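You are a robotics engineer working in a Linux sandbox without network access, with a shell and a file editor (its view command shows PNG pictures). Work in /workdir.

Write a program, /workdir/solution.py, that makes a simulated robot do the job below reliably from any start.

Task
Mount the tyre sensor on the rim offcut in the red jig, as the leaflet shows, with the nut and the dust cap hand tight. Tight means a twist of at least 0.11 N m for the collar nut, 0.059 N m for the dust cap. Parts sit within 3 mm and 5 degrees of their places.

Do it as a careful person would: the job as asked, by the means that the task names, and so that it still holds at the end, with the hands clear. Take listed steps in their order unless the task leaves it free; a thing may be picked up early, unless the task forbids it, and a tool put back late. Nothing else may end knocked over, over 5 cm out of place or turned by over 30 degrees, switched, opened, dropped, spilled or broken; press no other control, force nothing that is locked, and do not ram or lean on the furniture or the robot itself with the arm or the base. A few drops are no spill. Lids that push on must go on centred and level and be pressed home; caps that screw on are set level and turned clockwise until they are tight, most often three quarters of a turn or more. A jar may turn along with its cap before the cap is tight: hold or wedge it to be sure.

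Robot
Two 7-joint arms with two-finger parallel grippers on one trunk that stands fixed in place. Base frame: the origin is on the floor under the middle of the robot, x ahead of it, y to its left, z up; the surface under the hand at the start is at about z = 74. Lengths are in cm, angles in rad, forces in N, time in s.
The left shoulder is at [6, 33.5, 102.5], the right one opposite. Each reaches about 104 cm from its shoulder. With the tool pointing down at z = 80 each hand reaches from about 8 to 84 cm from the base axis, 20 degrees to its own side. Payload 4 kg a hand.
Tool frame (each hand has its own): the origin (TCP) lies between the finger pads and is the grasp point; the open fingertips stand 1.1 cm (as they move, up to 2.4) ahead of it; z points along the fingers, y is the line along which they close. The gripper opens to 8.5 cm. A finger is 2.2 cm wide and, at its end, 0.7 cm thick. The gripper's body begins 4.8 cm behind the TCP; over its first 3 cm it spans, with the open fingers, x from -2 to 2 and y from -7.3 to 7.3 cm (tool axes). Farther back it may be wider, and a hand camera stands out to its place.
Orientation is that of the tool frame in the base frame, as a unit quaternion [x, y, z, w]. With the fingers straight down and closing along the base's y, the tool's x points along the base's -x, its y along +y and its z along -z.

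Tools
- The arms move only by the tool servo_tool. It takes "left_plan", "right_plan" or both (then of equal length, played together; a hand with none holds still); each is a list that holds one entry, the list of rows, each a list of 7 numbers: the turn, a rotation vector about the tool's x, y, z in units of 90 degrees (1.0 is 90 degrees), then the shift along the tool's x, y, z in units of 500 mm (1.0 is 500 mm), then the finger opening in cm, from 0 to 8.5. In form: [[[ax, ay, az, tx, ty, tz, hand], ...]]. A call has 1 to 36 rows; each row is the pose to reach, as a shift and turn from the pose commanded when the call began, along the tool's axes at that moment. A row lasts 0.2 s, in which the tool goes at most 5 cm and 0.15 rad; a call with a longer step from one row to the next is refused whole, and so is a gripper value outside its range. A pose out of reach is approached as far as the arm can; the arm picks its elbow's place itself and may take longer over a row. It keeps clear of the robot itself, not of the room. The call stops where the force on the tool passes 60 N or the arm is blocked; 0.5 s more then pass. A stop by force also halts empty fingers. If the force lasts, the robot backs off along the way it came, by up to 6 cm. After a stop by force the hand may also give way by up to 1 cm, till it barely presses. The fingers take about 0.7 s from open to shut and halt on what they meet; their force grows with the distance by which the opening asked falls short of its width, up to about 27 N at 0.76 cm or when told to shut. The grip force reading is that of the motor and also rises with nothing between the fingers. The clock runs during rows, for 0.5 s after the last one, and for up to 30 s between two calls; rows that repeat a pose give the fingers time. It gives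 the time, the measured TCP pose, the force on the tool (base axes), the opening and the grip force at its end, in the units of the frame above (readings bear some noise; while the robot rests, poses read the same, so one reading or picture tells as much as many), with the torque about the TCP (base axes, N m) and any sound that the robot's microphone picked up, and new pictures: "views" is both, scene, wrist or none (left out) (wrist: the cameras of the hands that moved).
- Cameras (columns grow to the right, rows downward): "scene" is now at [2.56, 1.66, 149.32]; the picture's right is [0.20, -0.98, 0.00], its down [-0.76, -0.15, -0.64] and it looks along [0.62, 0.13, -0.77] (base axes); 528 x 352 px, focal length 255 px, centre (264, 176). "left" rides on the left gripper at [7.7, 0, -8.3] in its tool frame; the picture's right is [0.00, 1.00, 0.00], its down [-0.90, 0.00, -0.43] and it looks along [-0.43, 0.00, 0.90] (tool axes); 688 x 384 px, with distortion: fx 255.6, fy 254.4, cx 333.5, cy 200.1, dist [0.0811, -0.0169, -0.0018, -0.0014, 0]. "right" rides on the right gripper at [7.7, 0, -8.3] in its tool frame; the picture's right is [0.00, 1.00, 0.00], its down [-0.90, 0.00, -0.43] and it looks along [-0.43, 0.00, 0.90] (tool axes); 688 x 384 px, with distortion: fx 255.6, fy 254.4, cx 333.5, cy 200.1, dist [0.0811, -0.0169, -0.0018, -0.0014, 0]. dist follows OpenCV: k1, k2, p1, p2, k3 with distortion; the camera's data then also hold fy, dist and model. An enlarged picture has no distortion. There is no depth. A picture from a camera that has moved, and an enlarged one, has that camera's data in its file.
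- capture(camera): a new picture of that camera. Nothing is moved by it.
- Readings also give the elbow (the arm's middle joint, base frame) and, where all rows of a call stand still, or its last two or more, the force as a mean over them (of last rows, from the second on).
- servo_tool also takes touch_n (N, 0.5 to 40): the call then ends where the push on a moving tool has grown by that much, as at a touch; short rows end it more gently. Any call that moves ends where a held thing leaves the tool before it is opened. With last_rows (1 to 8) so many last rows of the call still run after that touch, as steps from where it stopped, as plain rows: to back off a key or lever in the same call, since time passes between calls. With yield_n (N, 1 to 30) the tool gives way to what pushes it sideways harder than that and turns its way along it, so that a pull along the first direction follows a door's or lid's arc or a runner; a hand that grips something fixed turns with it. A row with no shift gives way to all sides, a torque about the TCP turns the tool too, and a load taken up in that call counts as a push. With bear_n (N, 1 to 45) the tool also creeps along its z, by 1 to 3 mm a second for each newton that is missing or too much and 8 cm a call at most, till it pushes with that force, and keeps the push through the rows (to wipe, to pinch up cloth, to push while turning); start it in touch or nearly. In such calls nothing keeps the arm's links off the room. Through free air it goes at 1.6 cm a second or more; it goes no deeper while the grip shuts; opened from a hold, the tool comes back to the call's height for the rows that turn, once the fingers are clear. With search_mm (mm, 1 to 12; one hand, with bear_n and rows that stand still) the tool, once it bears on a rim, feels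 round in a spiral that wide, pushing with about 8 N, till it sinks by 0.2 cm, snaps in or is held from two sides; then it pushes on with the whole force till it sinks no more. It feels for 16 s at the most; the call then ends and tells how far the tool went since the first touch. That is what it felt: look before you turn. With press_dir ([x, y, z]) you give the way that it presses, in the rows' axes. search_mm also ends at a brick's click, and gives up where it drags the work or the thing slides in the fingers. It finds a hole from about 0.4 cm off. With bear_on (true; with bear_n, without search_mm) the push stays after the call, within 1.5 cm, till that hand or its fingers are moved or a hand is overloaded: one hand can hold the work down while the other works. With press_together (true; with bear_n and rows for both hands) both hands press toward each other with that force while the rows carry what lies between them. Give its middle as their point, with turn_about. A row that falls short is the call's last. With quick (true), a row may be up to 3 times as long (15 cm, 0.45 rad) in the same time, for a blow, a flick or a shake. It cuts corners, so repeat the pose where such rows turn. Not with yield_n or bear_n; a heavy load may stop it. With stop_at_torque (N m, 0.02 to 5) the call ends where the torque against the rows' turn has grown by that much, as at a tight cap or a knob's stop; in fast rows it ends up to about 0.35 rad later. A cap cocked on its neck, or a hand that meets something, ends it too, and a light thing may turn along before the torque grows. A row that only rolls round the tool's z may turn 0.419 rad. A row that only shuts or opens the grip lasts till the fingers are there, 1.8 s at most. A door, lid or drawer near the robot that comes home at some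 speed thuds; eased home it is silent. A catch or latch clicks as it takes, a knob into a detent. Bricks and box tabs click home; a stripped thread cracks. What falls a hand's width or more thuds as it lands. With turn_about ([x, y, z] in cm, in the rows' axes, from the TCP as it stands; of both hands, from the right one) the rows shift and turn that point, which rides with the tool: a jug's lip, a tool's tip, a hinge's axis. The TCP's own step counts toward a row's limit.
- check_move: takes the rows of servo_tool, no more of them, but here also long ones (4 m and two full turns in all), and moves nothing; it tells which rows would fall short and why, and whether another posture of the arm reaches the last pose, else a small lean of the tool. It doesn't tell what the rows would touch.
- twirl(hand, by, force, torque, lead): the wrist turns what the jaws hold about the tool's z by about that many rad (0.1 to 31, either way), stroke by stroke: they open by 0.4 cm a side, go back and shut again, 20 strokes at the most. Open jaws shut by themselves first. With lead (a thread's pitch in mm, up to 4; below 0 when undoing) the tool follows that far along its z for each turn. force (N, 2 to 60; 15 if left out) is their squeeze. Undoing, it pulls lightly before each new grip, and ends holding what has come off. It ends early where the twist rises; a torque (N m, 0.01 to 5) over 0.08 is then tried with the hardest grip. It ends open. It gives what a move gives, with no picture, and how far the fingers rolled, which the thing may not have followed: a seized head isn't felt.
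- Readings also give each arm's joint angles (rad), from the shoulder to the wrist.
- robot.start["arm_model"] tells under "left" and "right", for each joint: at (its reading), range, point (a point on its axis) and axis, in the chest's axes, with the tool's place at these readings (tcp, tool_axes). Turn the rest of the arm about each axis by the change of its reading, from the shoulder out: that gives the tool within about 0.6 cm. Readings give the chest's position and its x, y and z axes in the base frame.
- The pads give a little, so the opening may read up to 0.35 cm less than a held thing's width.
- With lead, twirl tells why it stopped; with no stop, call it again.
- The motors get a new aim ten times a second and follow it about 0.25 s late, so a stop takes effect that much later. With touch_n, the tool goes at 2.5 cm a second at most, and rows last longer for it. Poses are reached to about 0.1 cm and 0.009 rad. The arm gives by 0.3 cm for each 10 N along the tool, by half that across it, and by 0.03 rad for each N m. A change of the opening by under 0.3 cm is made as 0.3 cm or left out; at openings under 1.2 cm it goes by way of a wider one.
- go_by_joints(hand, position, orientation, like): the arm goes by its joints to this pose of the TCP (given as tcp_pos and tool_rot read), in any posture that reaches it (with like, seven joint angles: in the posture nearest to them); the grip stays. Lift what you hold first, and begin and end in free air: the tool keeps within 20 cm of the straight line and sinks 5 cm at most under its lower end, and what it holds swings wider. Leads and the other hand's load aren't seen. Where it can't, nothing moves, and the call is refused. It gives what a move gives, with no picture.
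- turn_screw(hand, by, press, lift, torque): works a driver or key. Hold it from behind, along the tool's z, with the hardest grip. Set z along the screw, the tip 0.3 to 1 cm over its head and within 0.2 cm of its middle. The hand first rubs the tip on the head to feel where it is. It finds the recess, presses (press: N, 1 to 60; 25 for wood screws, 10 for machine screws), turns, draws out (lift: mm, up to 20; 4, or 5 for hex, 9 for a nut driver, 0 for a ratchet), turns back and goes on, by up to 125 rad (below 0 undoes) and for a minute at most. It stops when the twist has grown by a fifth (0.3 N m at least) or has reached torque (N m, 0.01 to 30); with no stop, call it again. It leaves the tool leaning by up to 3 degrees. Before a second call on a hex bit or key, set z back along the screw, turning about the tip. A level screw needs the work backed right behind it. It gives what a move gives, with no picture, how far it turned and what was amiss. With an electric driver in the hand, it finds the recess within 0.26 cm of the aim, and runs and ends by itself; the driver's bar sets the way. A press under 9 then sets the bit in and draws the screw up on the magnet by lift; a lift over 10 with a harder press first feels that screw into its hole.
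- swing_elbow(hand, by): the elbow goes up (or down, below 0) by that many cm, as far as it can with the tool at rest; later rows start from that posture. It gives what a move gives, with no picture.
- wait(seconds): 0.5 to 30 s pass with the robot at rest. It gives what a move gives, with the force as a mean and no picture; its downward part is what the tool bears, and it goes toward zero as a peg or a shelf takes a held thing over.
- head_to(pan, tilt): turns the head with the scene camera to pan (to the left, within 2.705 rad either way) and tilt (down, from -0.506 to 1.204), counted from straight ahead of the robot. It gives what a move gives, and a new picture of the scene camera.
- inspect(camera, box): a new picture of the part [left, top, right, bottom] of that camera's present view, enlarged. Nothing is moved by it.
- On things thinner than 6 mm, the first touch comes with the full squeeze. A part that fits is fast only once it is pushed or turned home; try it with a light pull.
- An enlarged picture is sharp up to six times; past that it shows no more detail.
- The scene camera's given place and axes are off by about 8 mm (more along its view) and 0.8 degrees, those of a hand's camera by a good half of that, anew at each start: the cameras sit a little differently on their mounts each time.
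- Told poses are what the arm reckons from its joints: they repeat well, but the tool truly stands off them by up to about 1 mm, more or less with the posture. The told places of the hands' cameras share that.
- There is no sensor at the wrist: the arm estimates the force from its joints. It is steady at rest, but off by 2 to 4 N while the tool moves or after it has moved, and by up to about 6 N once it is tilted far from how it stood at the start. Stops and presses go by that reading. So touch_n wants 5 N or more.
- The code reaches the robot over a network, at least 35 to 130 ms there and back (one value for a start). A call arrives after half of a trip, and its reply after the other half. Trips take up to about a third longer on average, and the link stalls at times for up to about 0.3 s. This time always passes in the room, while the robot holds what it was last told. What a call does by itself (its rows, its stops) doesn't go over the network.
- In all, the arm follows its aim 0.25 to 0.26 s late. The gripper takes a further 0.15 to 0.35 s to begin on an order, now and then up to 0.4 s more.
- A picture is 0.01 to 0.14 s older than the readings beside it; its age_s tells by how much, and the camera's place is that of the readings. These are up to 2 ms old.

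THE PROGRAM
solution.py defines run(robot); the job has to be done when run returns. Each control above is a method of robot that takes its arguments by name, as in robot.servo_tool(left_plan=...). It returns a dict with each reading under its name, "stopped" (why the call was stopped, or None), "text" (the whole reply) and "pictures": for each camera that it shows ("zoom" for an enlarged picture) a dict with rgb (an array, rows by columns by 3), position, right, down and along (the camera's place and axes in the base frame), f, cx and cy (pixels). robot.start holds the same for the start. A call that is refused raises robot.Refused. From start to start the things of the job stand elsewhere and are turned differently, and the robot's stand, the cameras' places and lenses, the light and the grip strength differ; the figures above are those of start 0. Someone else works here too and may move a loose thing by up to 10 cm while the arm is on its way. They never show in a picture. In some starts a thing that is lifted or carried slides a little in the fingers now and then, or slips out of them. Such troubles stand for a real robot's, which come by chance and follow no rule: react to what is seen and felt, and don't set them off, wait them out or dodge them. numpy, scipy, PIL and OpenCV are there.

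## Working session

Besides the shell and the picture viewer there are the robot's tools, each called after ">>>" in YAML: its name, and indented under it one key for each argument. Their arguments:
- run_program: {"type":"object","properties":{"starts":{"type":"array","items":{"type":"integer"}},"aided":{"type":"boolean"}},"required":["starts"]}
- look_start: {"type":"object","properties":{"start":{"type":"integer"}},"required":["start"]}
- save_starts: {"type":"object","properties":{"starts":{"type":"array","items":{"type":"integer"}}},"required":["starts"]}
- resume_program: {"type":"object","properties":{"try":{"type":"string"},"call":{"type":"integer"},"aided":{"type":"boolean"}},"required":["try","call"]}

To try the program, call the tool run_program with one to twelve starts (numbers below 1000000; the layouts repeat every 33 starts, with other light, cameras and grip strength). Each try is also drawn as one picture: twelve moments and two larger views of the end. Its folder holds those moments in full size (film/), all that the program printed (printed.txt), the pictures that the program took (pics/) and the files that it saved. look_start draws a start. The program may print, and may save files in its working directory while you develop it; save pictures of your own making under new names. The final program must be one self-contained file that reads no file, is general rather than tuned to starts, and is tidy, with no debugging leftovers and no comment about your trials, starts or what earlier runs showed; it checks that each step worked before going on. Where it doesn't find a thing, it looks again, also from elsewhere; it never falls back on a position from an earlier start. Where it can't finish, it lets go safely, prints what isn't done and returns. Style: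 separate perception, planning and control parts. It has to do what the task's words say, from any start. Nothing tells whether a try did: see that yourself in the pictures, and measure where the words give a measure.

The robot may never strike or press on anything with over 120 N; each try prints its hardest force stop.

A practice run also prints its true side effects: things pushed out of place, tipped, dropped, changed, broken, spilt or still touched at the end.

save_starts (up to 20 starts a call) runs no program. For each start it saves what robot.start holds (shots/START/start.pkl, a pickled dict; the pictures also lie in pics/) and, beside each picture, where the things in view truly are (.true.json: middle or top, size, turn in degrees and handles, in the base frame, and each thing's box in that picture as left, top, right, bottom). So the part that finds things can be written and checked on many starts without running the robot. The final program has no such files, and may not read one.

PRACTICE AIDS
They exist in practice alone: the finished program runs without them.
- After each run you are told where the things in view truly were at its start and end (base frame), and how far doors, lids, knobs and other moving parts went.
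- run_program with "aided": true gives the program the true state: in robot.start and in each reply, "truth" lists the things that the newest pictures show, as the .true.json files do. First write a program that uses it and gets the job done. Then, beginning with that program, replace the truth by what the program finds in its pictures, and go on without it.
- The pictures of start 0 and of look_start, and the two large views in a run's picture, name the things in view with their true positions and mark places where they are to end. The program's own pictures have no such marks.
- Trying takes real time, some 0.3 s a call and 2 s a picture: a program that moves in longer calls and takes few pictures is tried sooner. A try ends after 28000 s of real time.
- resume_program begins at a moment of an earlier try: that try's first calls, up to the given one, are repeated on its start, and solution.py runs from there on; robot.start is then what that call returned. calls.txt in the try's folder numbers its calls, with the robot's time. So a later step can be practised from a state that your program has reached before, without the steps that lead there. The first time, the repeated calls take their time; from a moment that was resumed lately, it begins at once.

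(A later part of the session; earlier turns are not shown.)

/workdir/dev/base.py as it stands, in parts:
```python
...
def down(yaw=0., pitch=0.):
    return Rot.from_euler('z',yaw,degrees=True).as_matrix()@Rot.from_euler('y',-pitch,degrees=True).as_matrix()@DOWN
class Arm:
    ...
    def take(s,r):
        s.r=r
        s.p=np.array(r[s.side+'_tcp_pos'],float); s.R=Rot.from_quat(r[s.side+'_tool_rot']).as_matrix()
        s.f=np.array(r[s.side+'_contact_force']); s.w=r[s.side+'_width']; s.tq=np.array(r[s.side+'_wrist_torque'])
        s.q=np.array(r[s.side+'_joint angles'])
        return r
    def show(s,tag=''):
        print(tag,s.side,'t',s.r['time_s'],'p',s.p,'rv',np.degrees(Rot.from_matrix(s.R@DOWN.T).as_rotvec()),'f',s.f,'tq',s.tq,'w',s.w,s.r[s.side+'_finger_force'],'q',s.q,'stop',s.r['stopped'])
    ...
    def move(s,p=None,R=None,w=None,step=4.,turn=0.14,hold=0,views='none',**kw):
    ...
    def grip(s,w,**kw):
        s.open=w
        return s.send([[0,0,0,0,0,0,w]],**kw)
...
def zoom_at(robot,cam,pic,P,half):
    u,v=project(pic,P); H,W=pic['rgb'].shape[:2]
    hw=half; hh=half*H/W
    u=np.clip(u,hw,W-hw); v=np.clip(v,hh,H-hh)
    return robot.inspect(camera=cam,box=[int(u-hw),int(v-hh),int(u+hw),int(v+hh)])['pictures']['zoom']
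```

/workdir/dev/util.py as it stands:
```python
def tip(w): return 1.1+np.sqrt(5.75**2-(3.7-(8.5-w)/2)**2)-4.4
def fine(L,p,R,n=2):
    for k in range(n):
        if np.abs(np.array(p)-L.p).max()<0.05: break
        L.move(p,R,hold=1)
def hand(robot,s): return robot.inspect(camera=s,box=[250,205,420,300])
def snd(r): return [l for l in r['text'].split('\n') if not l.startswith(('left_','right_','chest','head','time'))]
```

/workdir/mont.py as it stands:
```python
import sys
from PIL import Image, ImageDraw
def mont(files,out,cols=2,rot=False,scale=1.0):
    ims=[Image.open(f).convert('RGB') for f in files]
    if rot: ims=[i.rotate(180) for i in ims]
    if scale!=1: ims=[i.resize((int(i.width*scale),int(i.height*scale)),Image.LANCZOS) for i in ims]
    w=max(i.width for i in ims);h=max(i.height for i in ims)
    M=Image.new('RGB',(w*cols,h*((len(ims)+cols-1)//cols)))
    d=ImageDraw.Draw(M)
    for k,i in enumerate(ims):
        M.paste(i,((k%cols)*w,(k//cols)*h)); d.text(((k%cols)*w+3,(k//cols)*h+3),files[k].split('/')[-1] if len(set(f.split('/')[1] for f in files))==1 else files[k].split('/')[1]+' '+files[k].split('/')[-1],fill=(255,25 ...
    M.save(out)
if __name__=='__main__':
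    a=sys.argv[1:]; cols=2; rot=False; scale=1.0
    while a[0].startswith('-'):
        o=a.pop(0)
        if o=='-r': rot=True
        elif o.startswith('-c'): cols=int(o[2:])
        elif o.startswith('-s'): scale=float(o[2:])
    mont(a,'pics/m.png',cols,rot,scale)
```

View /workdir/pics/m.png

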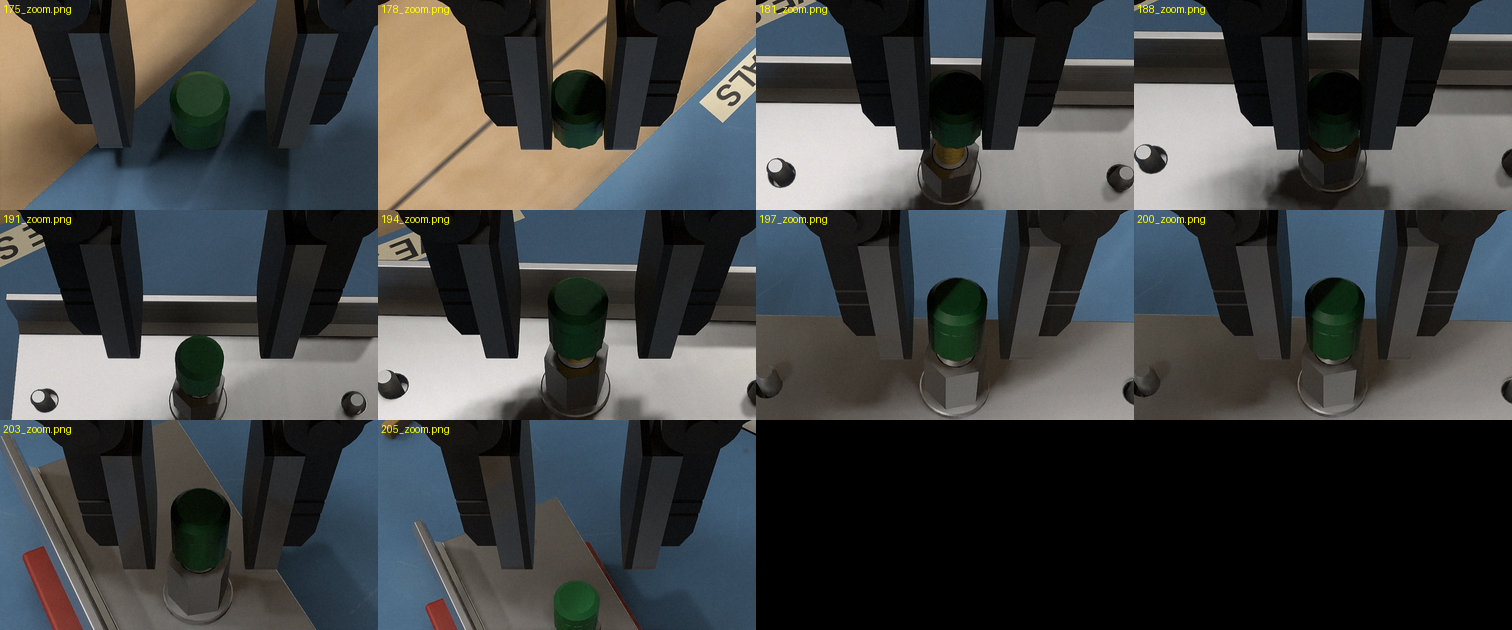

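```bash
cd /workdir && cat > dev/e13.py <<'EOF'
def truth(robot,name):
    r=robot.capture(camera='left')
    return [(t['centre'],t['yaw'],t.get('tilt')) for t in r.get('truth',[]) if name in t['name']]
def run(robot):
    L=Arm(robot,'left'); L.open=2.6
    S=np.array([60.38,11.66,75.05])
    print(truth(robot,'cap'))
    R=down(151); g=8.05+0.6+tip(1.3)
    L.move(S+[0,0,g+3],R); L.move(S+[0,0,g],R,step=1,hold=2)
    for tq in (0.06,0.078,0.078,0.09,0.11,0.14,0.18,0.24,0.32,0.45,0.6):
        r=L.take(robot.twirl(hand='left',by=2.0,lead=0.8,torque=tq)); print(tq,L.r['time_s'],L.p,snd(r)); print('   ',truth(robot,'cap'),truth(robot,'nut'),truth(robot,'jig'))
        L.open=L.w
        if 'crack' in r['text']: break
    L.move(L.p+[0,0,4],L.R,step=2); hand(robot,'left')
EOF
cat dev/base.py dev/util.py dev/e13.py > solution.py
```

```text
(no output)
```

>>> resume_program:
  try: "016_start6"
  call: 167
  aided: true

```text
start 6: the program ran to its end; ended at 653 s after 49 calls; force stops 0; side effects: none; picture: runs/017_start6/film.png
truly, at the start (base frame, cm): valve jig middle [60.5, 11.6, 78.3], turned 61.0 degrees; upright tyre sensor middle [60.0, 29.0, 78.7], turned -90.0 degrees; sealing grommet middle [68.0, -7.0, 76.3], turned -90.0 degrees; wheel rim offcut middle [70.9, 31.0, 76.9], turned -90.0 degrees; collar nut middle [59.5, -4.1, 76.0], turned 151.0 degrees; dust cap middle [48.0, -7.4, 75.9], turned 63.0 degrees; blue parts board middle [63.0, 9.0, 75.1], turned -90.0 degrees
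truly, at the end (base frame, cm): valve jig middle [60.5, 11.6, 78.3], turned 60.0 degrees; wheel rim offcut middle [60.1, 11.8, 81.4], turned 60.0 degrees; collar nut middle [60.5, 11.6, 81.8], turned 164.0 degrees; dust cap middle [60.4, 11.6, 83.9], turned 78.0 degrees; blue parts board middle [63.0, 9.0, 75.1], turned -90.0 degrees; valve mount leaflet middle [89.8, 9.0, 87.3], turned -90.0 degrees
[([60.5, 11.6, 83.9], 84.0, 1)]
0.06 492.1 [60.42 11.65 86.11] ['fingers rolled: 0.035', 'strokes: 2', 'stopped: the twist at the wrist rose to the torque asked for']
    [([60.5, 11.6, 83.9], 79.0, 0)] [([60.5, 11.6, 81.8], 165.0, 0)] [([60.5, 11.6, 78.3], 61.0, 0)]
0.078 503.9 [60.44 11.64 86.11] ['fingers rolled: 0.035', 'strokes: 2', 'stopped: the twist at the wrist rose to the torque asked for']
    [([60.5, 11.6, 83.9], 79.0, 0)] [([60.5, 11.6, 81.8], 165.0, 0)] [([60.5, 11.6, 78.3], 61.0, 0)]
0.078 515.8 [60.43 11.63 86.1 ] ['fingers rolled: 0.035', 'strokes: 2', 'stopped: the twist at the wrist rose to the torque asked for']
    [([60.5, 11.6, 83.9], 79.0, 0)] [([60.5, 11.6, 81.8], 165.0, 0)] [([60.5, 11.6, 78.3], 61.0, 0)]
0.09 527.7 [60.44 11.62 86.09] ['fingers rolled: 0.052', 'strokes: 2', 'stopped: the twist at the wrist rose to the torque asked for']
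    [([60.5, 11.6, 83.9], 80.0, 0)] [([60.5, 11.6, 81.8], 165.0, 0)] [([60.5, 11.6, 78.3], 61.0, 0)]
0.11 540.3 [60.44 11.59 86.1 ] ['fingers rolled: 0.035', 'strokes: 2', 'stopped: the twist at the wrist rose to the torque asked for']
    [([60.5, 11.6, 83.9], 80.0, 0)] [([60.5, 11.6, 81.8], 165.0, 0)] [([60.5, 11.6, 78.3], 61.0, 0)]
0.14 553.0 [60.43 11.57 86.1 ] ['fingers rolled: 0.192', 'strokes: 2', 'stopped: the twist at the wrist rose to the torque asked for']
    [([60.5, 11.6, 83.9], 79.0, 0)] [([60.5, 11.6, 81.8], 165.0, 0)] [([60.5, 11.6, 78.3], 61.0, 0)]
0.18 565.4 [60.42 11.54 86.12] ['fingers rolled: 0.14', 'strokes: 2', 'stopped: the twist at the wrist rose to the torque asked for']
    [([60.5, 11.6, 83.9], 82.0, 0)] [([60.5, 11.6, 81.8], 165.0, 0)] [([60.5, 11.6, 78.3], 61.0, 0)]
0.24 589.9 [60.44 11.55 86.14] ['fingers rolled: 2.007', 'strokes: 4']
    [([60.5, 11.6, 83.9], 78.0, 0)] [([60.5, 11.6, 81.8], 164.0, 0)] [([60.5, 11.6, 78.3], 60.0, 0)]
0.32 608.0 [60.46 11.5  86.14] ['fingers rolled: 2.007', 'strokes: 2']
    [([60.5, 11.6, 83.9], 78.0, 0)] [([60.5, 11.6, 81.8], 164.0, 0)] [([60.5, 11.6, 78.3], 60.0, 0)]
0.45 630.0 [60.43 11.55 86.14] ['fingers rolled: 2.007', 'strokes: 2']
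    [([60.5, 11.6, 83.9], 78.0, 0)] [([60.5, 11.6, 81.8], 164.0, 0)] [([60.5, 11.6, 78.3], 60.0, 0)]
0.6 651.5 [60.44 11.57 86.18] ['fingers rolled: 2.007', 'strokes: 2']
    [([60.4, 11.6, 83.9], 78.0, 0)] [([60.5, 11.6, 81.8], 164.0, 0)] [([60.5, 11.6, 78.3], 60.0, 0)]
```

```bash
cd /workdir && cat > dev/e14.py <<'EOF'
def truth(robot,name):
    r=robot.capture(camera='left')
    return [(t['centre'][2],t['yaw']) for t in r.get('truth',[]) if name in t['name']]
def run(robot):
    L=Arm(robot,'left'); L.open=2.6
    S=np.array([60.38,11.66,75.05])
    cap=robot.start['time_s']>400; name='cap' if cap else 'nut'
    y0=180 if cap else 195
    R=down(y0); g=(8.05+0.6 if cap else 5.75+0.7)+tip(1.3)
    L.move(S+[0,0,g+3],R); L.move(S+[0,0,g],R,step=1,hold=2)
    L.grip(0)
    for a in (0,-3,-6,-9,-12,-16,-12,-9,-6,-3,0,3,6,9,12,16,20,30,20,12,6,0,-6,-12):
        L.move(S+[0,0,g],down(y0+a),hold=1); L.take(robot.wait(seconds=2))
        print(a,round(np.degrees(np.arctan2(-L.R[1,0],-L.R[0,0]))%360-y0,1),L.tq,L.w,truth(robot,name))
    L.grip(2.6); print(truth(robot,name))
EOF
cat dev/base.py dev/util.py dev/e14.py > solution.py
```

```text
(no output)
```

>>> resume_program:
  try: "016_start6"
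  call: 167
  aided: true

```text
start 6: the program ran to its end; ended at 580 s after 77 calls; force stops 0; side effects: none; picture: runs/018_start6/film.png
truly, at the start (base frame, cm): valve jig middle [60.5, 11.6, 78.3], turned 61.0 degrees; upright tyre sensor middle [60.0, 29.0, 78.7], turned -90.0 degrees; sealing grommet middle [68.0, -7.0, 76.3], turned -90.0 degrees; wheel rim offcut middle [70.9, 31.0, 76.9], turned -90.0 degrees; collar nut middle [59.5, -4.1, 76.0], turned 151.0 degrees; dust cap middle [48.0, -7.4, 75.9], turned 63.0 degrees; blue parts board middle [63.0, 9.0, 75.1], turned -90.0 degrees
truly, at the end (base frame, cm): valve jig middle [60.5, 11.6, 78.3], turned 60.0 degrees; upright tyre sensor middle [60.5, 11.6, 80.5], turned -120.0 degrees; wheel rim offcut middle [60.1, 11.9, 81.4], turned 60.0 degrees; collar nut middle [60.5, 11.7, 81.8], turned 164.0 degrees; dust cap middle [60.5, 11.7, 83.9], turned 83.0 degrees; blue parts board middle [63.0, 9.0, 75.1], turned -90.0 degrees; valve mount leaflet middle [89.8, 9.0, 87.3], turned -90.0 degrees
0 -0.3 [ 0.12 -0.05 -0.12] 1.29 [(83.9, 84.0)]
-3 -2.4 [ 0.12 -0.27 -0.11] 1.29 [(83.9, 82.0)]
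-6 -6.2 [ 0.08 -0.16 -0.01] 1.29 [(83.9, 78.0)]
-9 -8.8 [-0.08  0.03  0.02] 1.29 [(83.9, 77.0)]
-12 -12.2 [-0.08  0.05  0.14] 1.29 [(83.9, 77.0)]
-16 -15.9 [-0.07  0.01  0.09] 1.29 [(83.9, 78.0)]
-12 -12.6 [-0.17 -0.03 -0.06] 1.29 [(83.9, 81.0)]
-9 -8.8 [-0.22 -0.09 -0.17] 1.29 [(83.9, 85.0)]
-6 -6.0 [-0.2  -0.02 -0.14] 1.29 [(83.9, 87.0)]
-3 -3.1 [-0.08  0.03 -0.1 ] 1.29 [(83.9, 90.0)]
0 0.1 [-0.1   0.03 -0.05] 1.29 [(84.1, 93.0)]
3 2.7 [-0.38 -0.19 -0.06] 1.29 [(83.9, 96.0)]
6 6.4 [-0.27 -0.05 -0.01] 1.29 [(83.9, 100.0)]
9 8.9 [-0.15 -0.21  0.01] 1.29 [(83.9, 102.0)]
12 12.0 [-0.13 -0.07  0.04] 1.29 [(83.9, 105.0)]
16 15.9 [ 0.11 -0.04 -0.04] 1.29 [(83.9, 109.0)]
20 19.8 [ 0.03  0.   -0.01] 1.29 [(83.9, 113.0)]
30 30.3 [ 0.05  0.08 -0.13] 1.29 [(83.9, 123.0)]
20 19.9 [ 0.2  -0.02 -0.1 ] 1.29 [(83.9, 113.0)]
12 11.9 [ 0.19 -0.01 -0.03] 1.29 [(83.9, 105.0)]
6 6.2 [ 0.15 -0.08 -0.06] 1.29 [(83.9, 100.0)]
0 0.0 [ 0.01 -0.09 -0.03] 1.29 [(83.9, 93.0)]
-6 -6.2 [-0.13  0.07  0.06] 1.29 [(83.9, 87.0)]
-12 -11.6 [-0.19  0.01  0.08] 1.29 [(83.9, 83.0)]
[(83.9, 83.0)]
```

>>> resume_program:
  try: "015_start6"
  call: 138
  aided: true

```text
start 6: the program ran to its end; ended at 455 s after 77 calls; force stops 0; side effects: none; picture: runs/019_start6/film.png
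truly, at the start (base frame, cm): valve jig middle [60.5, 11.6, 78.3], turned 61.0 degrees; upright tyre sensor middle [60.0, 29.0, 78.7], turned -90.0 degrees; sealing grommet middle [68.0, -7.0, 76.3], turned -90.0 degrees; wheel rim offcut middle [70.9, 31.0, 76.9], turned -90.0 degrees; collar nut middle [59.5, -4.1, 76.0], turned 151.0 degrees; dust cap middle [48.0, -7.4, 75.9], turned 63.0 degrees; blue parts board middle [63.0, 9.0, 75.1], turned -90.0 degrees
truly, at the end (base frame, cm): valve jig middle [60.5, 11.6, 78.3], turned 60.0 degrees; upright tyre sensor middle [60.5, 11.6, 80.5], turned -120.0 degrees; wheel rim offcut middle [60.2, 11.9, 81.4], turned 60.0 degrees; collar nut middle [60.5, 11.6, 81.8], turned 155.0 degrees; dust cap middle [48.0, -7.4, 75.9], turned 63.0 degrees; blue parts board middle [63.0, 9.0, 75.1], turned -90.0 degrees; valve mount leaflet middle [89.8, 9.0, 87.3], turned -90.0 degrees
0 0.2 [-0.27  0.09 -0.01] 1.41 [(81.8, 165.0)]
-3 -3.4 [-0.26 -0.1   0.07] 1.41 [(81.8, 163.0)]
-6 -5.7 [-0.28 -0.31  0.06] 1.41 [(81.8, 161.0)]
-9 -9.2 [-0.27 -0.24  0.04] 1.41 [(81.8, 158.0)]
-12 -11.8 [-0.27 -0.37  0.12] 1.44 [(81.8, 155.0)]
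-16 -16.1 [-0.12 -0.15  0.11] 1.44 [(81.8, 152.0)]
-12 -12.3 [-0.04 -0.15 -0.08] 1.41 [(81.8, 153.0)]
-9 -8.9 [-0.15 -0.03 -0.08] 1.44 [(81.8, 154.0)]
-6 -6.2 [-0.09  0.16 -0.08] 1.44 [(81.8, 157.0)]
-3 -2.9 [-0.16  0.17 -0.1 ] 1.44 [(81.8, 160.0)]
0 0.1 [-0.27  0.21 -0.15] 1.44 [(81.8, 163.0)]
3 2.9 [-0.12  0.16 -0.2 ] 1.44 [(81.8, 166.0)]
6 6.0 [-0.03  0.05 -0.12] 1.44 [(81.8, 169.0)]
9 9.0 [ 0.05  0.11 -0.05] 1.44 [(81.8, 172.0)]
12 12.0 [ 0.11 -0.07 -0.01] 1.44 [(81.8, 175.0)]
16 15.9 [ 0.07 -0.1   0.03] 1.41 [(81.8, 179.0)]
20 20.3 [0.05 0.   0.02] 1.41 [(81.8, -176.0)]
30 29.9 [-0.12  0.04  0.04] 1.41 [(81.8, -167.0)]
20 20.3 [ 0.01 -0.21  0.08] 1.41 [(81.8, -175.0)]
12 11.8 [-0.03 -0.04  0.02] 1.41 [(81.8, 176.0)]
6 6.1 [0.1  0.06 0.02] 1.41 [(81.8, 171.0)]
0 -0.2 [-0.01  0.02  0.04] 1.41 [(81.8, 166.0)]
-6 -5.6 [-0.02 -0.18  0.09] 1.41 [(81.8, 161.0)]
-12 -12.1 [ 0.14 -0.12  0.09] 1.41 [(81.8, 155.0)]
[(81.8, 155.0)]
```

```bash
cd /workdir && cat > dev/e15.py <<'EOF'
def truth(robot,name):
    r=robot.capture(camera='left')
    return [(t['name'][-4:],t['centre'][2],t['yaw']) for t in r.get('truth',[]) if any(n in t['name'] for n in name)]
def run(robot):
    L=Arm(robot,'left'); L.open=2.6
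    S=np.array([60.38,11.66,75.05])
    y0=195
    R=down(y0); g=5.75+0.7+tip(1.3)
    L.move(S+[0,0,g+3],R); L.move(S+[0,0,g],R,step=1,hold=2)
    for rep in range(2):
        T=[]
        for a in range(0,-42,-3):
            L.move(S+[0,0,g],down(y0+a),hold=1); T.append(L.tq[2])
        print(np.array(T))
        L.move(S+[0,0,g],down(y0),hold=1)
    T=[]
    for k in range(6): L.take(robot.wait(seconds=1)); T.append(L.tq[2])
    print('rest',np.array(T))
    for tq in (.02,.03,.05,.08):
        r=L.move(S+[0,0,g],down(y0-90),turn=.06,stop_at_torque=tq); print(tq,np.degrees(np.arctan2(-L.R[1,0],-L.R[0,0]))%360-y0,r['stopped']); L.move(S+[0,0,g],down(y0),hold=1)
    L.grip(0)
    for a in range(0,-120,-5):
        r=L.move(S+[0,0,g],down(y0+a),hold=1)
        print(a,round(np.degrees(np.arctan2(-L.R[1,0],-L.R[0,0]))%360-y0,1),L.tq,L.f,L.w,truth(robot,('nut','jig')),snd(r)[1:])
    L.grip(2.6); print(truth(robot,('nut','jig')))
EOF
cat dev/base.py dev/util.py dev/e15.py > solution.py
```

```text
(no output)
```

>>> resume_program:
  try: "015_start6"
  call: 138
  aided: true

```text
start 6: the program ran to its end; ended at 450 s after 97 calls; force stops 0; side effects: none; picture: runs/020_start6/film.png
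truly, at the start (base frame, cm): valve jig middle [60.5, 11.6, 78.3], turned 61.0 degrees; upright tyre sensor middle [60.0, 29.0, 78.7], turned -90.0 degrees; sealing grommet middle [68.0, -7.0, 76.3], turned -90.0 degrees; wheel rim offcut middle [70.9, 31.0, 76.9], turned -90.0 degrees; collar nut middle [59.5, -4.1, 76.0], turned 151.0 degrees; dust cap middle [48.0, -7.4, 75.9], turned 63.0 degrees; blue parts board middle [63.0, 9.0, 75.1], turned -90.0 degrees
truly, at the end (base frame, cm): valve jig middle [60.5, 11.6, 78.3], turned 60.0 degrees; upright tyre sensor middle [60.4, 11.6, 80.5], turned -120.0 degrees; wheel rim offcut middle [60.1, 11.8, 81.4], turned 60.0 degrees; collar nut middle [60.4, 11.6, 81.8], turned 143.0 degrees; dust cap middle [48.0, -7.4, 75.9], turned 63.0 degrees; blue parts board middle [63.0, 9.0, 75.1], turned -90.0 degrees; valve mount leaflet middle [89.8, 9.0, 87.3], turned -90.0 degrees
ommanded pose is now the measured one
0 0.1 [ 0.07 -0.13  0.05] [-0.9 -1.2  1.3] 1.41 [(' jig', 78.3, 61.0), (' nut', 81.8, 165.0)] []
-5 -4.6 [-0.01  0.02  0.16] [ 0.1 -2.5 -0.5] 1.41 [(' jig', 78.3, 61.0), (' nut', 82.0, 161.0)] []
-10 -9.7 [-0.13 -0.02  0.18] [-0.5 -2.3 -0.2] 1.41 [(' jig', 78.3, 61.0), (' nut', 82.0, 157.0)] []
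-15 -15.1 [-0.22 -0.17  0.17] [-1.4 -2.2  0.3] 1.44 [(' jig', 78.3, 61.0), (' nut', 81.9, 152.0)] []
-20 -19.7 [-0.18 -0.1   0.27] [-1.1 -1.8  0.3] 1.44 [(' jig', 78.3, 60.0), (' nut', 81.9, 148.0)] []
-25 -25.0 [-0.16 -0.14  0.29] [-1.5 -2.1  1.7] 1.44 [(' jig', 78.3, 60.0), (' nut', 81.9, 145.0)] []
-30 -30.1 [-0.06  0.01  0.16] [ 0.2 -2.9  1. ] 1.53 [(' jig', 78.3, 60.0), (' nut', 81.9, 144.0)] []
-35 -35.1 [ 0.21 -0.02  0.08] [-0.6 -4.3  1. ] 1.56 [(' jig', 78.3, 60.0), (' nut', 81.9, 144.0)] []
-40 -40.5 [ 0.18 -0.06  0.12] [-2.8 -4.1  0.7] 1.59 [(' jig', 78.3, 60.0), (' nut', 81.8, 144.0)] []
-45 -44.9 [-0.01 -0.04  0.05] [-3.6 -2.1  1.2] 1.59 [(' jig', 78.3, 60.0), (' nut', 81.8, 144.0)] []
-50 -49.9 [-0.17  0.05  0.1 ] [-3.2  1.2  0.5] 1.59 [(' jig', 78.3, 60.0), (' nut', 81.8, 144.0)] []
-55 -54.9 [-0.19  0.11  0.07] [-1.1 -0.1 -0.6] 1.59 [(' jig', 78.3, 60.0), (' nut', 81.9, 144.0)] []
-60 -60.3 [-0.18  0.11 -0.02] [0.8 0.8 0.8] 1.59 [(' jig', 78.3, 60.0), (' nut', 81.9, 144.0)] []
-65 -65.3 [-0.1   0.02 -0.11] [-0.5  0.5  0.3] 1.56 [(' jig', 78.3, 60.0), (' nut', 81.9, 145.0)] []
-70 -70.0 [-0.09 -0.1  -0.12] [-1.   0.7  0.4] 1.53 [(' jig', 78.3, 60.0), (' nut', 81.9, 145.0)] []
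-75 -75.0 [-0.06  0.04 -0.16] [ 0.1  0.6 -0.1] 1.44 [(' jig', 78.3, 60.0), (' nut', 81.9, 146.0)] []
-80 -79.6 [-0.03 -0.14 -0.07] [-1.2  0.  -1.4] 1.41 [(' jig', 78.3, 60.0), (' nut', 81.9, 144.0)] []
-85 -84.6 [0.04 0.06 0.16] [-1.2 -0.6  0.5] 1.44 [(' jig', 78.3, 60.0), (' nut', 81.8, 144.0)] []
-90 -90.0 [ 0.04 -0.24  0.26] [-0.2  1.5  0.5] 1.47 [(' jig', 78.3, 60.0), (' nut', 81.8, 143.0)] []
-95 -95.0 [ 0.13 -0.29  0.17] [0.2 0.2 0.2] 1.53 [(' jig', 78.3, 60.0), (' nut', 81.9, 143.0)] []
-100 -100.2 [ 0.01 -0.07  0.16] [-0.3  0.2 -1.8] 1.56 [(' jig', 78.3, 60.0), (' nut', 81.9, 143.0)] []
-105 -104.8 [ 0.   -0.18  0.18] [-1.4 -2.5 -0.6] 1.59 [(' jig', 78.3, 60.0), (' nut', 82.0, 142.0)] []
-110 -110.1 [ 0.14 -0.21  0.18] [ 0.  -1.2  0. ] 1.59 [(' jig', 78.3, 60.0), (' nut', 81.8, 143.0)] []
-115 -115.0 [ 0.1  -0.23 -0.04] [ 1.6 -0.2 -0.4] 1.59 [(' jig', 78.3, 60.0), (' nut', 81.9, 143.0)] []
[(' jig', 78.3, 60.0), (' nut', 81.8, 143.0)]
```

```bash
cd /workdir && head -8 runs/020_start6/printed.txt | cut -c1-220
```

```text
[ 0.02 -0.05  0.02  0.09  0.08  0.02 -0.09 -0.08 -0.07 -0.09 -0.04 -0.11 -0.11 -0.08]
[-0.12 -0.03 -0.13 -0.07 -0.13 -0.06 -0.09 -0.01  0.05  0.08  0.03  0.04  0.06  0.04]
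rest [-0.02 -0.05 -0.02 -0.04 -0.05 -0.05]
0.02 -2.2562414825098642 stopped in row 3 (left hand): the torque grew by the amount asked; the commanded pose is now the measured one
0.03 -7.547140792958686 stopped in row 4 (left hand): the torque grew by the amount asked; the commanded pose is now the measured one
0.05 -48.71651128506417 stopped in row 16 (left hand): the torque grew by the amount asked; the commanded pose is now the measured one
0.08 -2.256367826720947 stopped in row 3 (left hand): the torque grew by the amount asked; the commanded pose is now the measured one
0 0.1 [ 0.07 -0.13  0.05] [-0.9 -1.2  1.3] 1.41 [(' jig', 78.3, 61.0), (' nut', 81.8, 165.0)] []
```

```bash
cd /workdir && python3 - <<'EOF'
import json,glob
for s in range(22):
    T={}
    for f in glob.glob(f'shots/{s}/pics/*.true.json'):
        for t in json.load(open(f))['things']: T[t['name']]=t
    j=T['valve jig']['centre']; import math
    print(s,j,round(math.hypot(j[0]-6,j[1]-33.5),1),T['blue parts board']['centre'],[(t['name'],t['centre'],t['size']) for t in T.values() if t['name'] not in('valve jig','upright tyre sensor','sealing grommet','wheel rim offcut','collar nut','dust cap','blue parts board')])
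EOF
cat > dev/e16.py <<'EOF'
def truth(robot,name):
    r=robot.capture(camera='left')
    return [(t['name'][-4:],t['centre'],t['yaw'],t['size']) for t in r.get('truth',[]) if any(n in t['name'] for n in name)]
def run(robot):
    L=Arm(robot,'left'); L.open=3.5
    L.move([L.p[0],L.p[1],92],L.R)
    J=np.array([60.38,11.66,75.05]); a=1.061; ex=np.array([np.cos(a),np.sin(a),0])
    for y in (75,165):
        L.move([50,5,100],down(y)); r=robot.capture(camera='scene'); zoom_at(robot,'scene',r['pictures']['scene'],[50,5,106],70)
    L.move([62,10,92],down(90,25)); r=robot.capture(camera='left'); print(truth(robot,('leaf','jig')))
    R=down(61); C=J+5.1*ex+[0,0,2.6+tip(3.6)]
    L.move(C+[0,0,8],R,w=5.2); L.move(C,R,step=1,hold=2); L.grip(0); L.show('grip')
    for k in range(1,5):
        L.move(C+[-.5*k,0,0],R,step=.25,hold=1,touch_n=25); L.show('pull'); print(truth(robot,('jig',)))
    L.grip(5.2); L.move(L.p+[0,0,8],R); print(truth(robot,('jig','sens')))
EOF
cat dev/base.py dev/util.py dev/e16.py > solution.py
```

```text
0 [72.2, 14.9, 78.3] 68.8 [63.0, 9.0, 75.1] []
1 [66.2, 7.3, 78.3] 65.7 [63.0, 4.0, 75.1] []
2 [64.2, 14.7, 78.3] 61.2 [63.0, 9.0, 75.1] []
3 [64.7, 4.3, 78.3] 65.6 [68.0, 13.9, 75.1] []
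4 [67.1, 15.0, 78.3] 63.8 [63.0, 9.0, 75.1] []
5 [69.2, 10.4, 78.3] 67.3 [68.0, 14.0, 75.1] []
6 [60.5, 11.6, 78.3] 58.7 [63.0, 9.0, 75.1] []
7 [69.6, 12.9, 78.3] 66.9 [63.0, 9.0, 75.1] [('valve mount leaflet', [89.8, 9.0, 87.3], [42.0, 19.3, 26.5])]
8 [67.4, 9.8, 78.3] 65.8 [63.0, 9.0, 75.1] []
9 [61.5, 12.6, 78.3] 59.3 [63.0, 9.0, 75.1] []
10 [69.9, 4.7, 78.3] 70.1 [63.0, 4.0, 75.1] []
11 [66.3, 11.1, 78.3] 64.3 [63.0, 9.0, 75.1] []
12 [70.3, -0.7, 78.3] 72.8 [68.0, -1.0, 75.1] []
13 [72.1, 3.9, 78.3] 72.4 [63.0, 9.0, 75.1] []
14 [70.2, 10.6, 78.3] 68.2 [63.0, 9.0, 75.1] []
15 [60.4, 13.4, 78.3] 58.0 [63.0, 9.0, 75.1] []
16 [68.8, 11.9, 78.3] 66.4 [68.0, 14.0, 75.1] []
17 [60.0, 11.9, 78.3] 58.2 [63.0, 9.0, 75.1] []
18 [68.6, 1.9, 78.3] 70.1 [68.0, 9.0, 75.1] []
19 [60.6, -6.4, 78.3] 67.6 [63.0, -1.0, 75.1] []
20 [69.9, 11.0, 78.3] 67.7 [63.0, 9.0, 75.1] [('valve mount leaflet', [89.8, 9.0, 87.3], [42.0, 19.3, 26.5])]
21 [66.4, 5.2, 78.3] 66.7 [63.0, -1.0, 75.1] []
```

>>> resume_program:
  try: "005_start6"
  call: 49
  aided: true

```text
start 6: the program ran to its end; ended at 84 s after 24 calls; force stops 0; side effects: none; picture: runs/021_start6/film.png
truly, at the start (base frame, cm): valve jig middle [60.5, 11.6, 78.3], turned 61.0 degrees; upright tyre sensor middle [60.0, 29.0, 78.7], turned -90.0 degrees; sealing grommet middle [68.0, -7.0, 76.3], turned -90.0 degrees; wheel rim offcut middle [70.9, 31.0, 76.9], turned -90.0 degrees; collar nut middle [59.5, -4.1, 76.0], turned 151.0 degrees; dust cap middle [48.0, -7.4, 75.9], turned 63.0 degrees; blue parts board middle [63.0, 9.0, 75.1], turned -90.0 degrees
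truly, at the end (base frame, cm): valve jig middle [58.5, 11.6, 78.3], turned 62.0 degrees; upright tyre sensor middle [58.6, 11.6, 80.5], turned -118.0 degrees; sealing grommet middle [68.0, -7.0, 76.3], turned -90.0 degrees; wheel rim offcut middle [70.9, 31.0, 76.9], turned -90.0 degrees; collar nut middle [59.5, -4.1, 76.0], turned 151.0 degrees; dust cap middle [48.0, -7.4, 75.9], turned 63.0 degrees; blue parts board middle [63.0, 9.0, 75.1], turned -90.0 degrees; valve mount leaflet middle [89.8, 9.0, 87.3], turned -90.0 degrees
[(' jig', [60.5, 11.6, 78.3], 61.0, [13.0, 8.0, 6.4]), ('flet', [89.8, 9.0, 87.3], -90.0, [42.0, 19.3, 26.5])]
grip left t 73.8 p [62.9  16.05 80.01] rv [-0.12   0.    60.826] f [-0.3 -0.1  1.9] tq [-0.07 -0.02  0.11] w 3.6 37.9 q [ 0.187  0.922 -0.199  1.246  0.188  0.99   1.669] stop None
pull left t 75.3 p [62.78 16.18 80.02] rv [-0.12  -0.241 61.495] f [ 6.2 -0.3  1.3] tq [0.07 0.27 0.01] w 3.6 37.2 q [ 0.188  0.916 -0.195  1.257  0.188  0.983  1.655] stop None
[(' jig', [60.4, 11.7, 78.3], 61.0, [13.0, 8.0, 6.4])]
pull left t 77.1 p [62.1  16.31 80.01] rv [-0.241 -0.361 62.104] f [10.2  1.   1.5] tq [0.17 0.12 0.52] w 3.6 37.8 q [ 0.19   0.899 -0.192  1.292  0.187  0.96   1.639] stop None
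[(' jig', [59.9, 11.8, 78.3], 62.0, [13.0, 8.0, 6.4])]
pull left t 78.9 p [61.45 16.16 80.03] rv [-0.24   0.12  60.925] f [9.6 2.1 1.2] tq [0.31 0.   0.3 ] w 3.6 38.1 q [ 0.185  0.894 -0.202  1.311  0.188  0.956  1.655] stop None
[(' jig', [59.1, 11.6, 78.3], 62.0, [13.0, 8.0, 6.4])]
pull left t 80.5 p [60.83 16.1  80.04] rv [ 0.    -0.361 60.925] f [8.8 1.5 1.2] tq [ 0.26 -0.02  0.55] w 3.6 37.9 q [ 0.194  0.88  -0.197  1.339  0.195  0.939  1.641] stop None
[(' jig', [58.5, 11.6, 78.3], 62.0, [13.0, 8.0, 6.4])]
[(' jig', [58.5, 11.6, 78.3], 62.0, [13.0, 8.0, 6.4]), ('nsor', [58.6, 11.6, 80.5], -118.0, [6.7, 1.5, 7.2])]
```

```bash
cd /workdir; ls runs/021_start6/pics | tail -24; cat runs/021_start6/printed.txt | cut -c1-200
```

```text
063_scene.json
063_scene.png
064_zoom.json
064_zoom.png
066_scene.json
066_scene.png
067_zoom.json
067_zoom.png
069_left.json
069_left.png
070_left.json
070_left.png
076_left.json
076_left.png
079_left.json
079_left.png
081_left.json
081_left.png
083_left.json
083_left.png
087_left.json
087_left.png
[(' jig', [60.5, 11.6, 78.3], 61.0, [13.0, 8.0, 6.4]), ('flet', [89.8, 9.0, 87.3], -90.0, [42.0, 19.3, 26.5])]
grip left t 73.8 p [62.9  16.05 80.01] rv [-0.12   0.    60.826] f [-0.3 -0.1  1.9] tq [-0.07 -0.02  0.11] w 3.6 37.9 q [ 0.187  0.922 -0.199  1.246  0.188  0.99   1.669] stop None
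pull left t 75.3 p [62.78 16.18 80.02] rv [-0.12  -0.241 61.495] f [ 6.2 -0.3  1.3] tq [0.07 0.27 0.01] w 3.6 37.2 q [ 0.188  0.916 -0.195  1.257  0.188  0.983  1.655] stop None
[(' jig', [60.4, 11.7, 78.3], 61.0, [13.0, 8.0, 6.4])]
pull left t 77.1 p [62.1  16.31 80.01] rv [-0.241 -0.361 62.104] f [10.2  1.   1.5] tq [0.17 0.12 0.52] w 3.6 37.8 q [ 0.19   0.899 -0.192  1.292  0.187  0.96   1.639] stop None
[(' jig', [59.9, 11.8, 78.3], 62.0, [13.0, 8.0, 6.4])]
pull left t 78.9 p [61.45 16.16 80.03] rv [-0.24   0.12  60.925] f [9.6 2.1 1.2] tq [0.31 0.   0.3 ] w 3.6 38.1 q [ 0.185  0.894 -0.202  1.311  0.188  0.956  1.655] stop None
[(' jig', [59.1, 11.6, 78.3], 62.0, [13.0, 8.0, 6.4])]
pull left t 80.5 p [60.83 16.1  80.04] rv [ 0.    -0.361 60.925] f [8.8 1.5 1.2] tq [ 0.26 -0.02  0.55] w 3.6 37.9 q [ 0.194  0.88  -0.197  1.339  0.195  0.939  1.641] stop None
[(' jig', [58.5, 11.6, 78.3], 62.0, [13.0, 8.0, 6.4])]
[(' jig', [58.5, 11.6, 78.3], 62.0, [13.0, 8.0, 6.4]), ('nsor', [58.6, 11.6, 80.5], -118.0, [6.7, 1.5, 7.2])]
```

```bash
cd /workdir && rm -f pics/m.png; python3 mont.py -c2 -s1 runs/021_start6/pics/064_zoom.png runs/021_start6/pics/067_zoom.png runs/021_start6/pics/069_left.png runs/021_start6/pics/066_scene.png
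```

```text
(no output)
```

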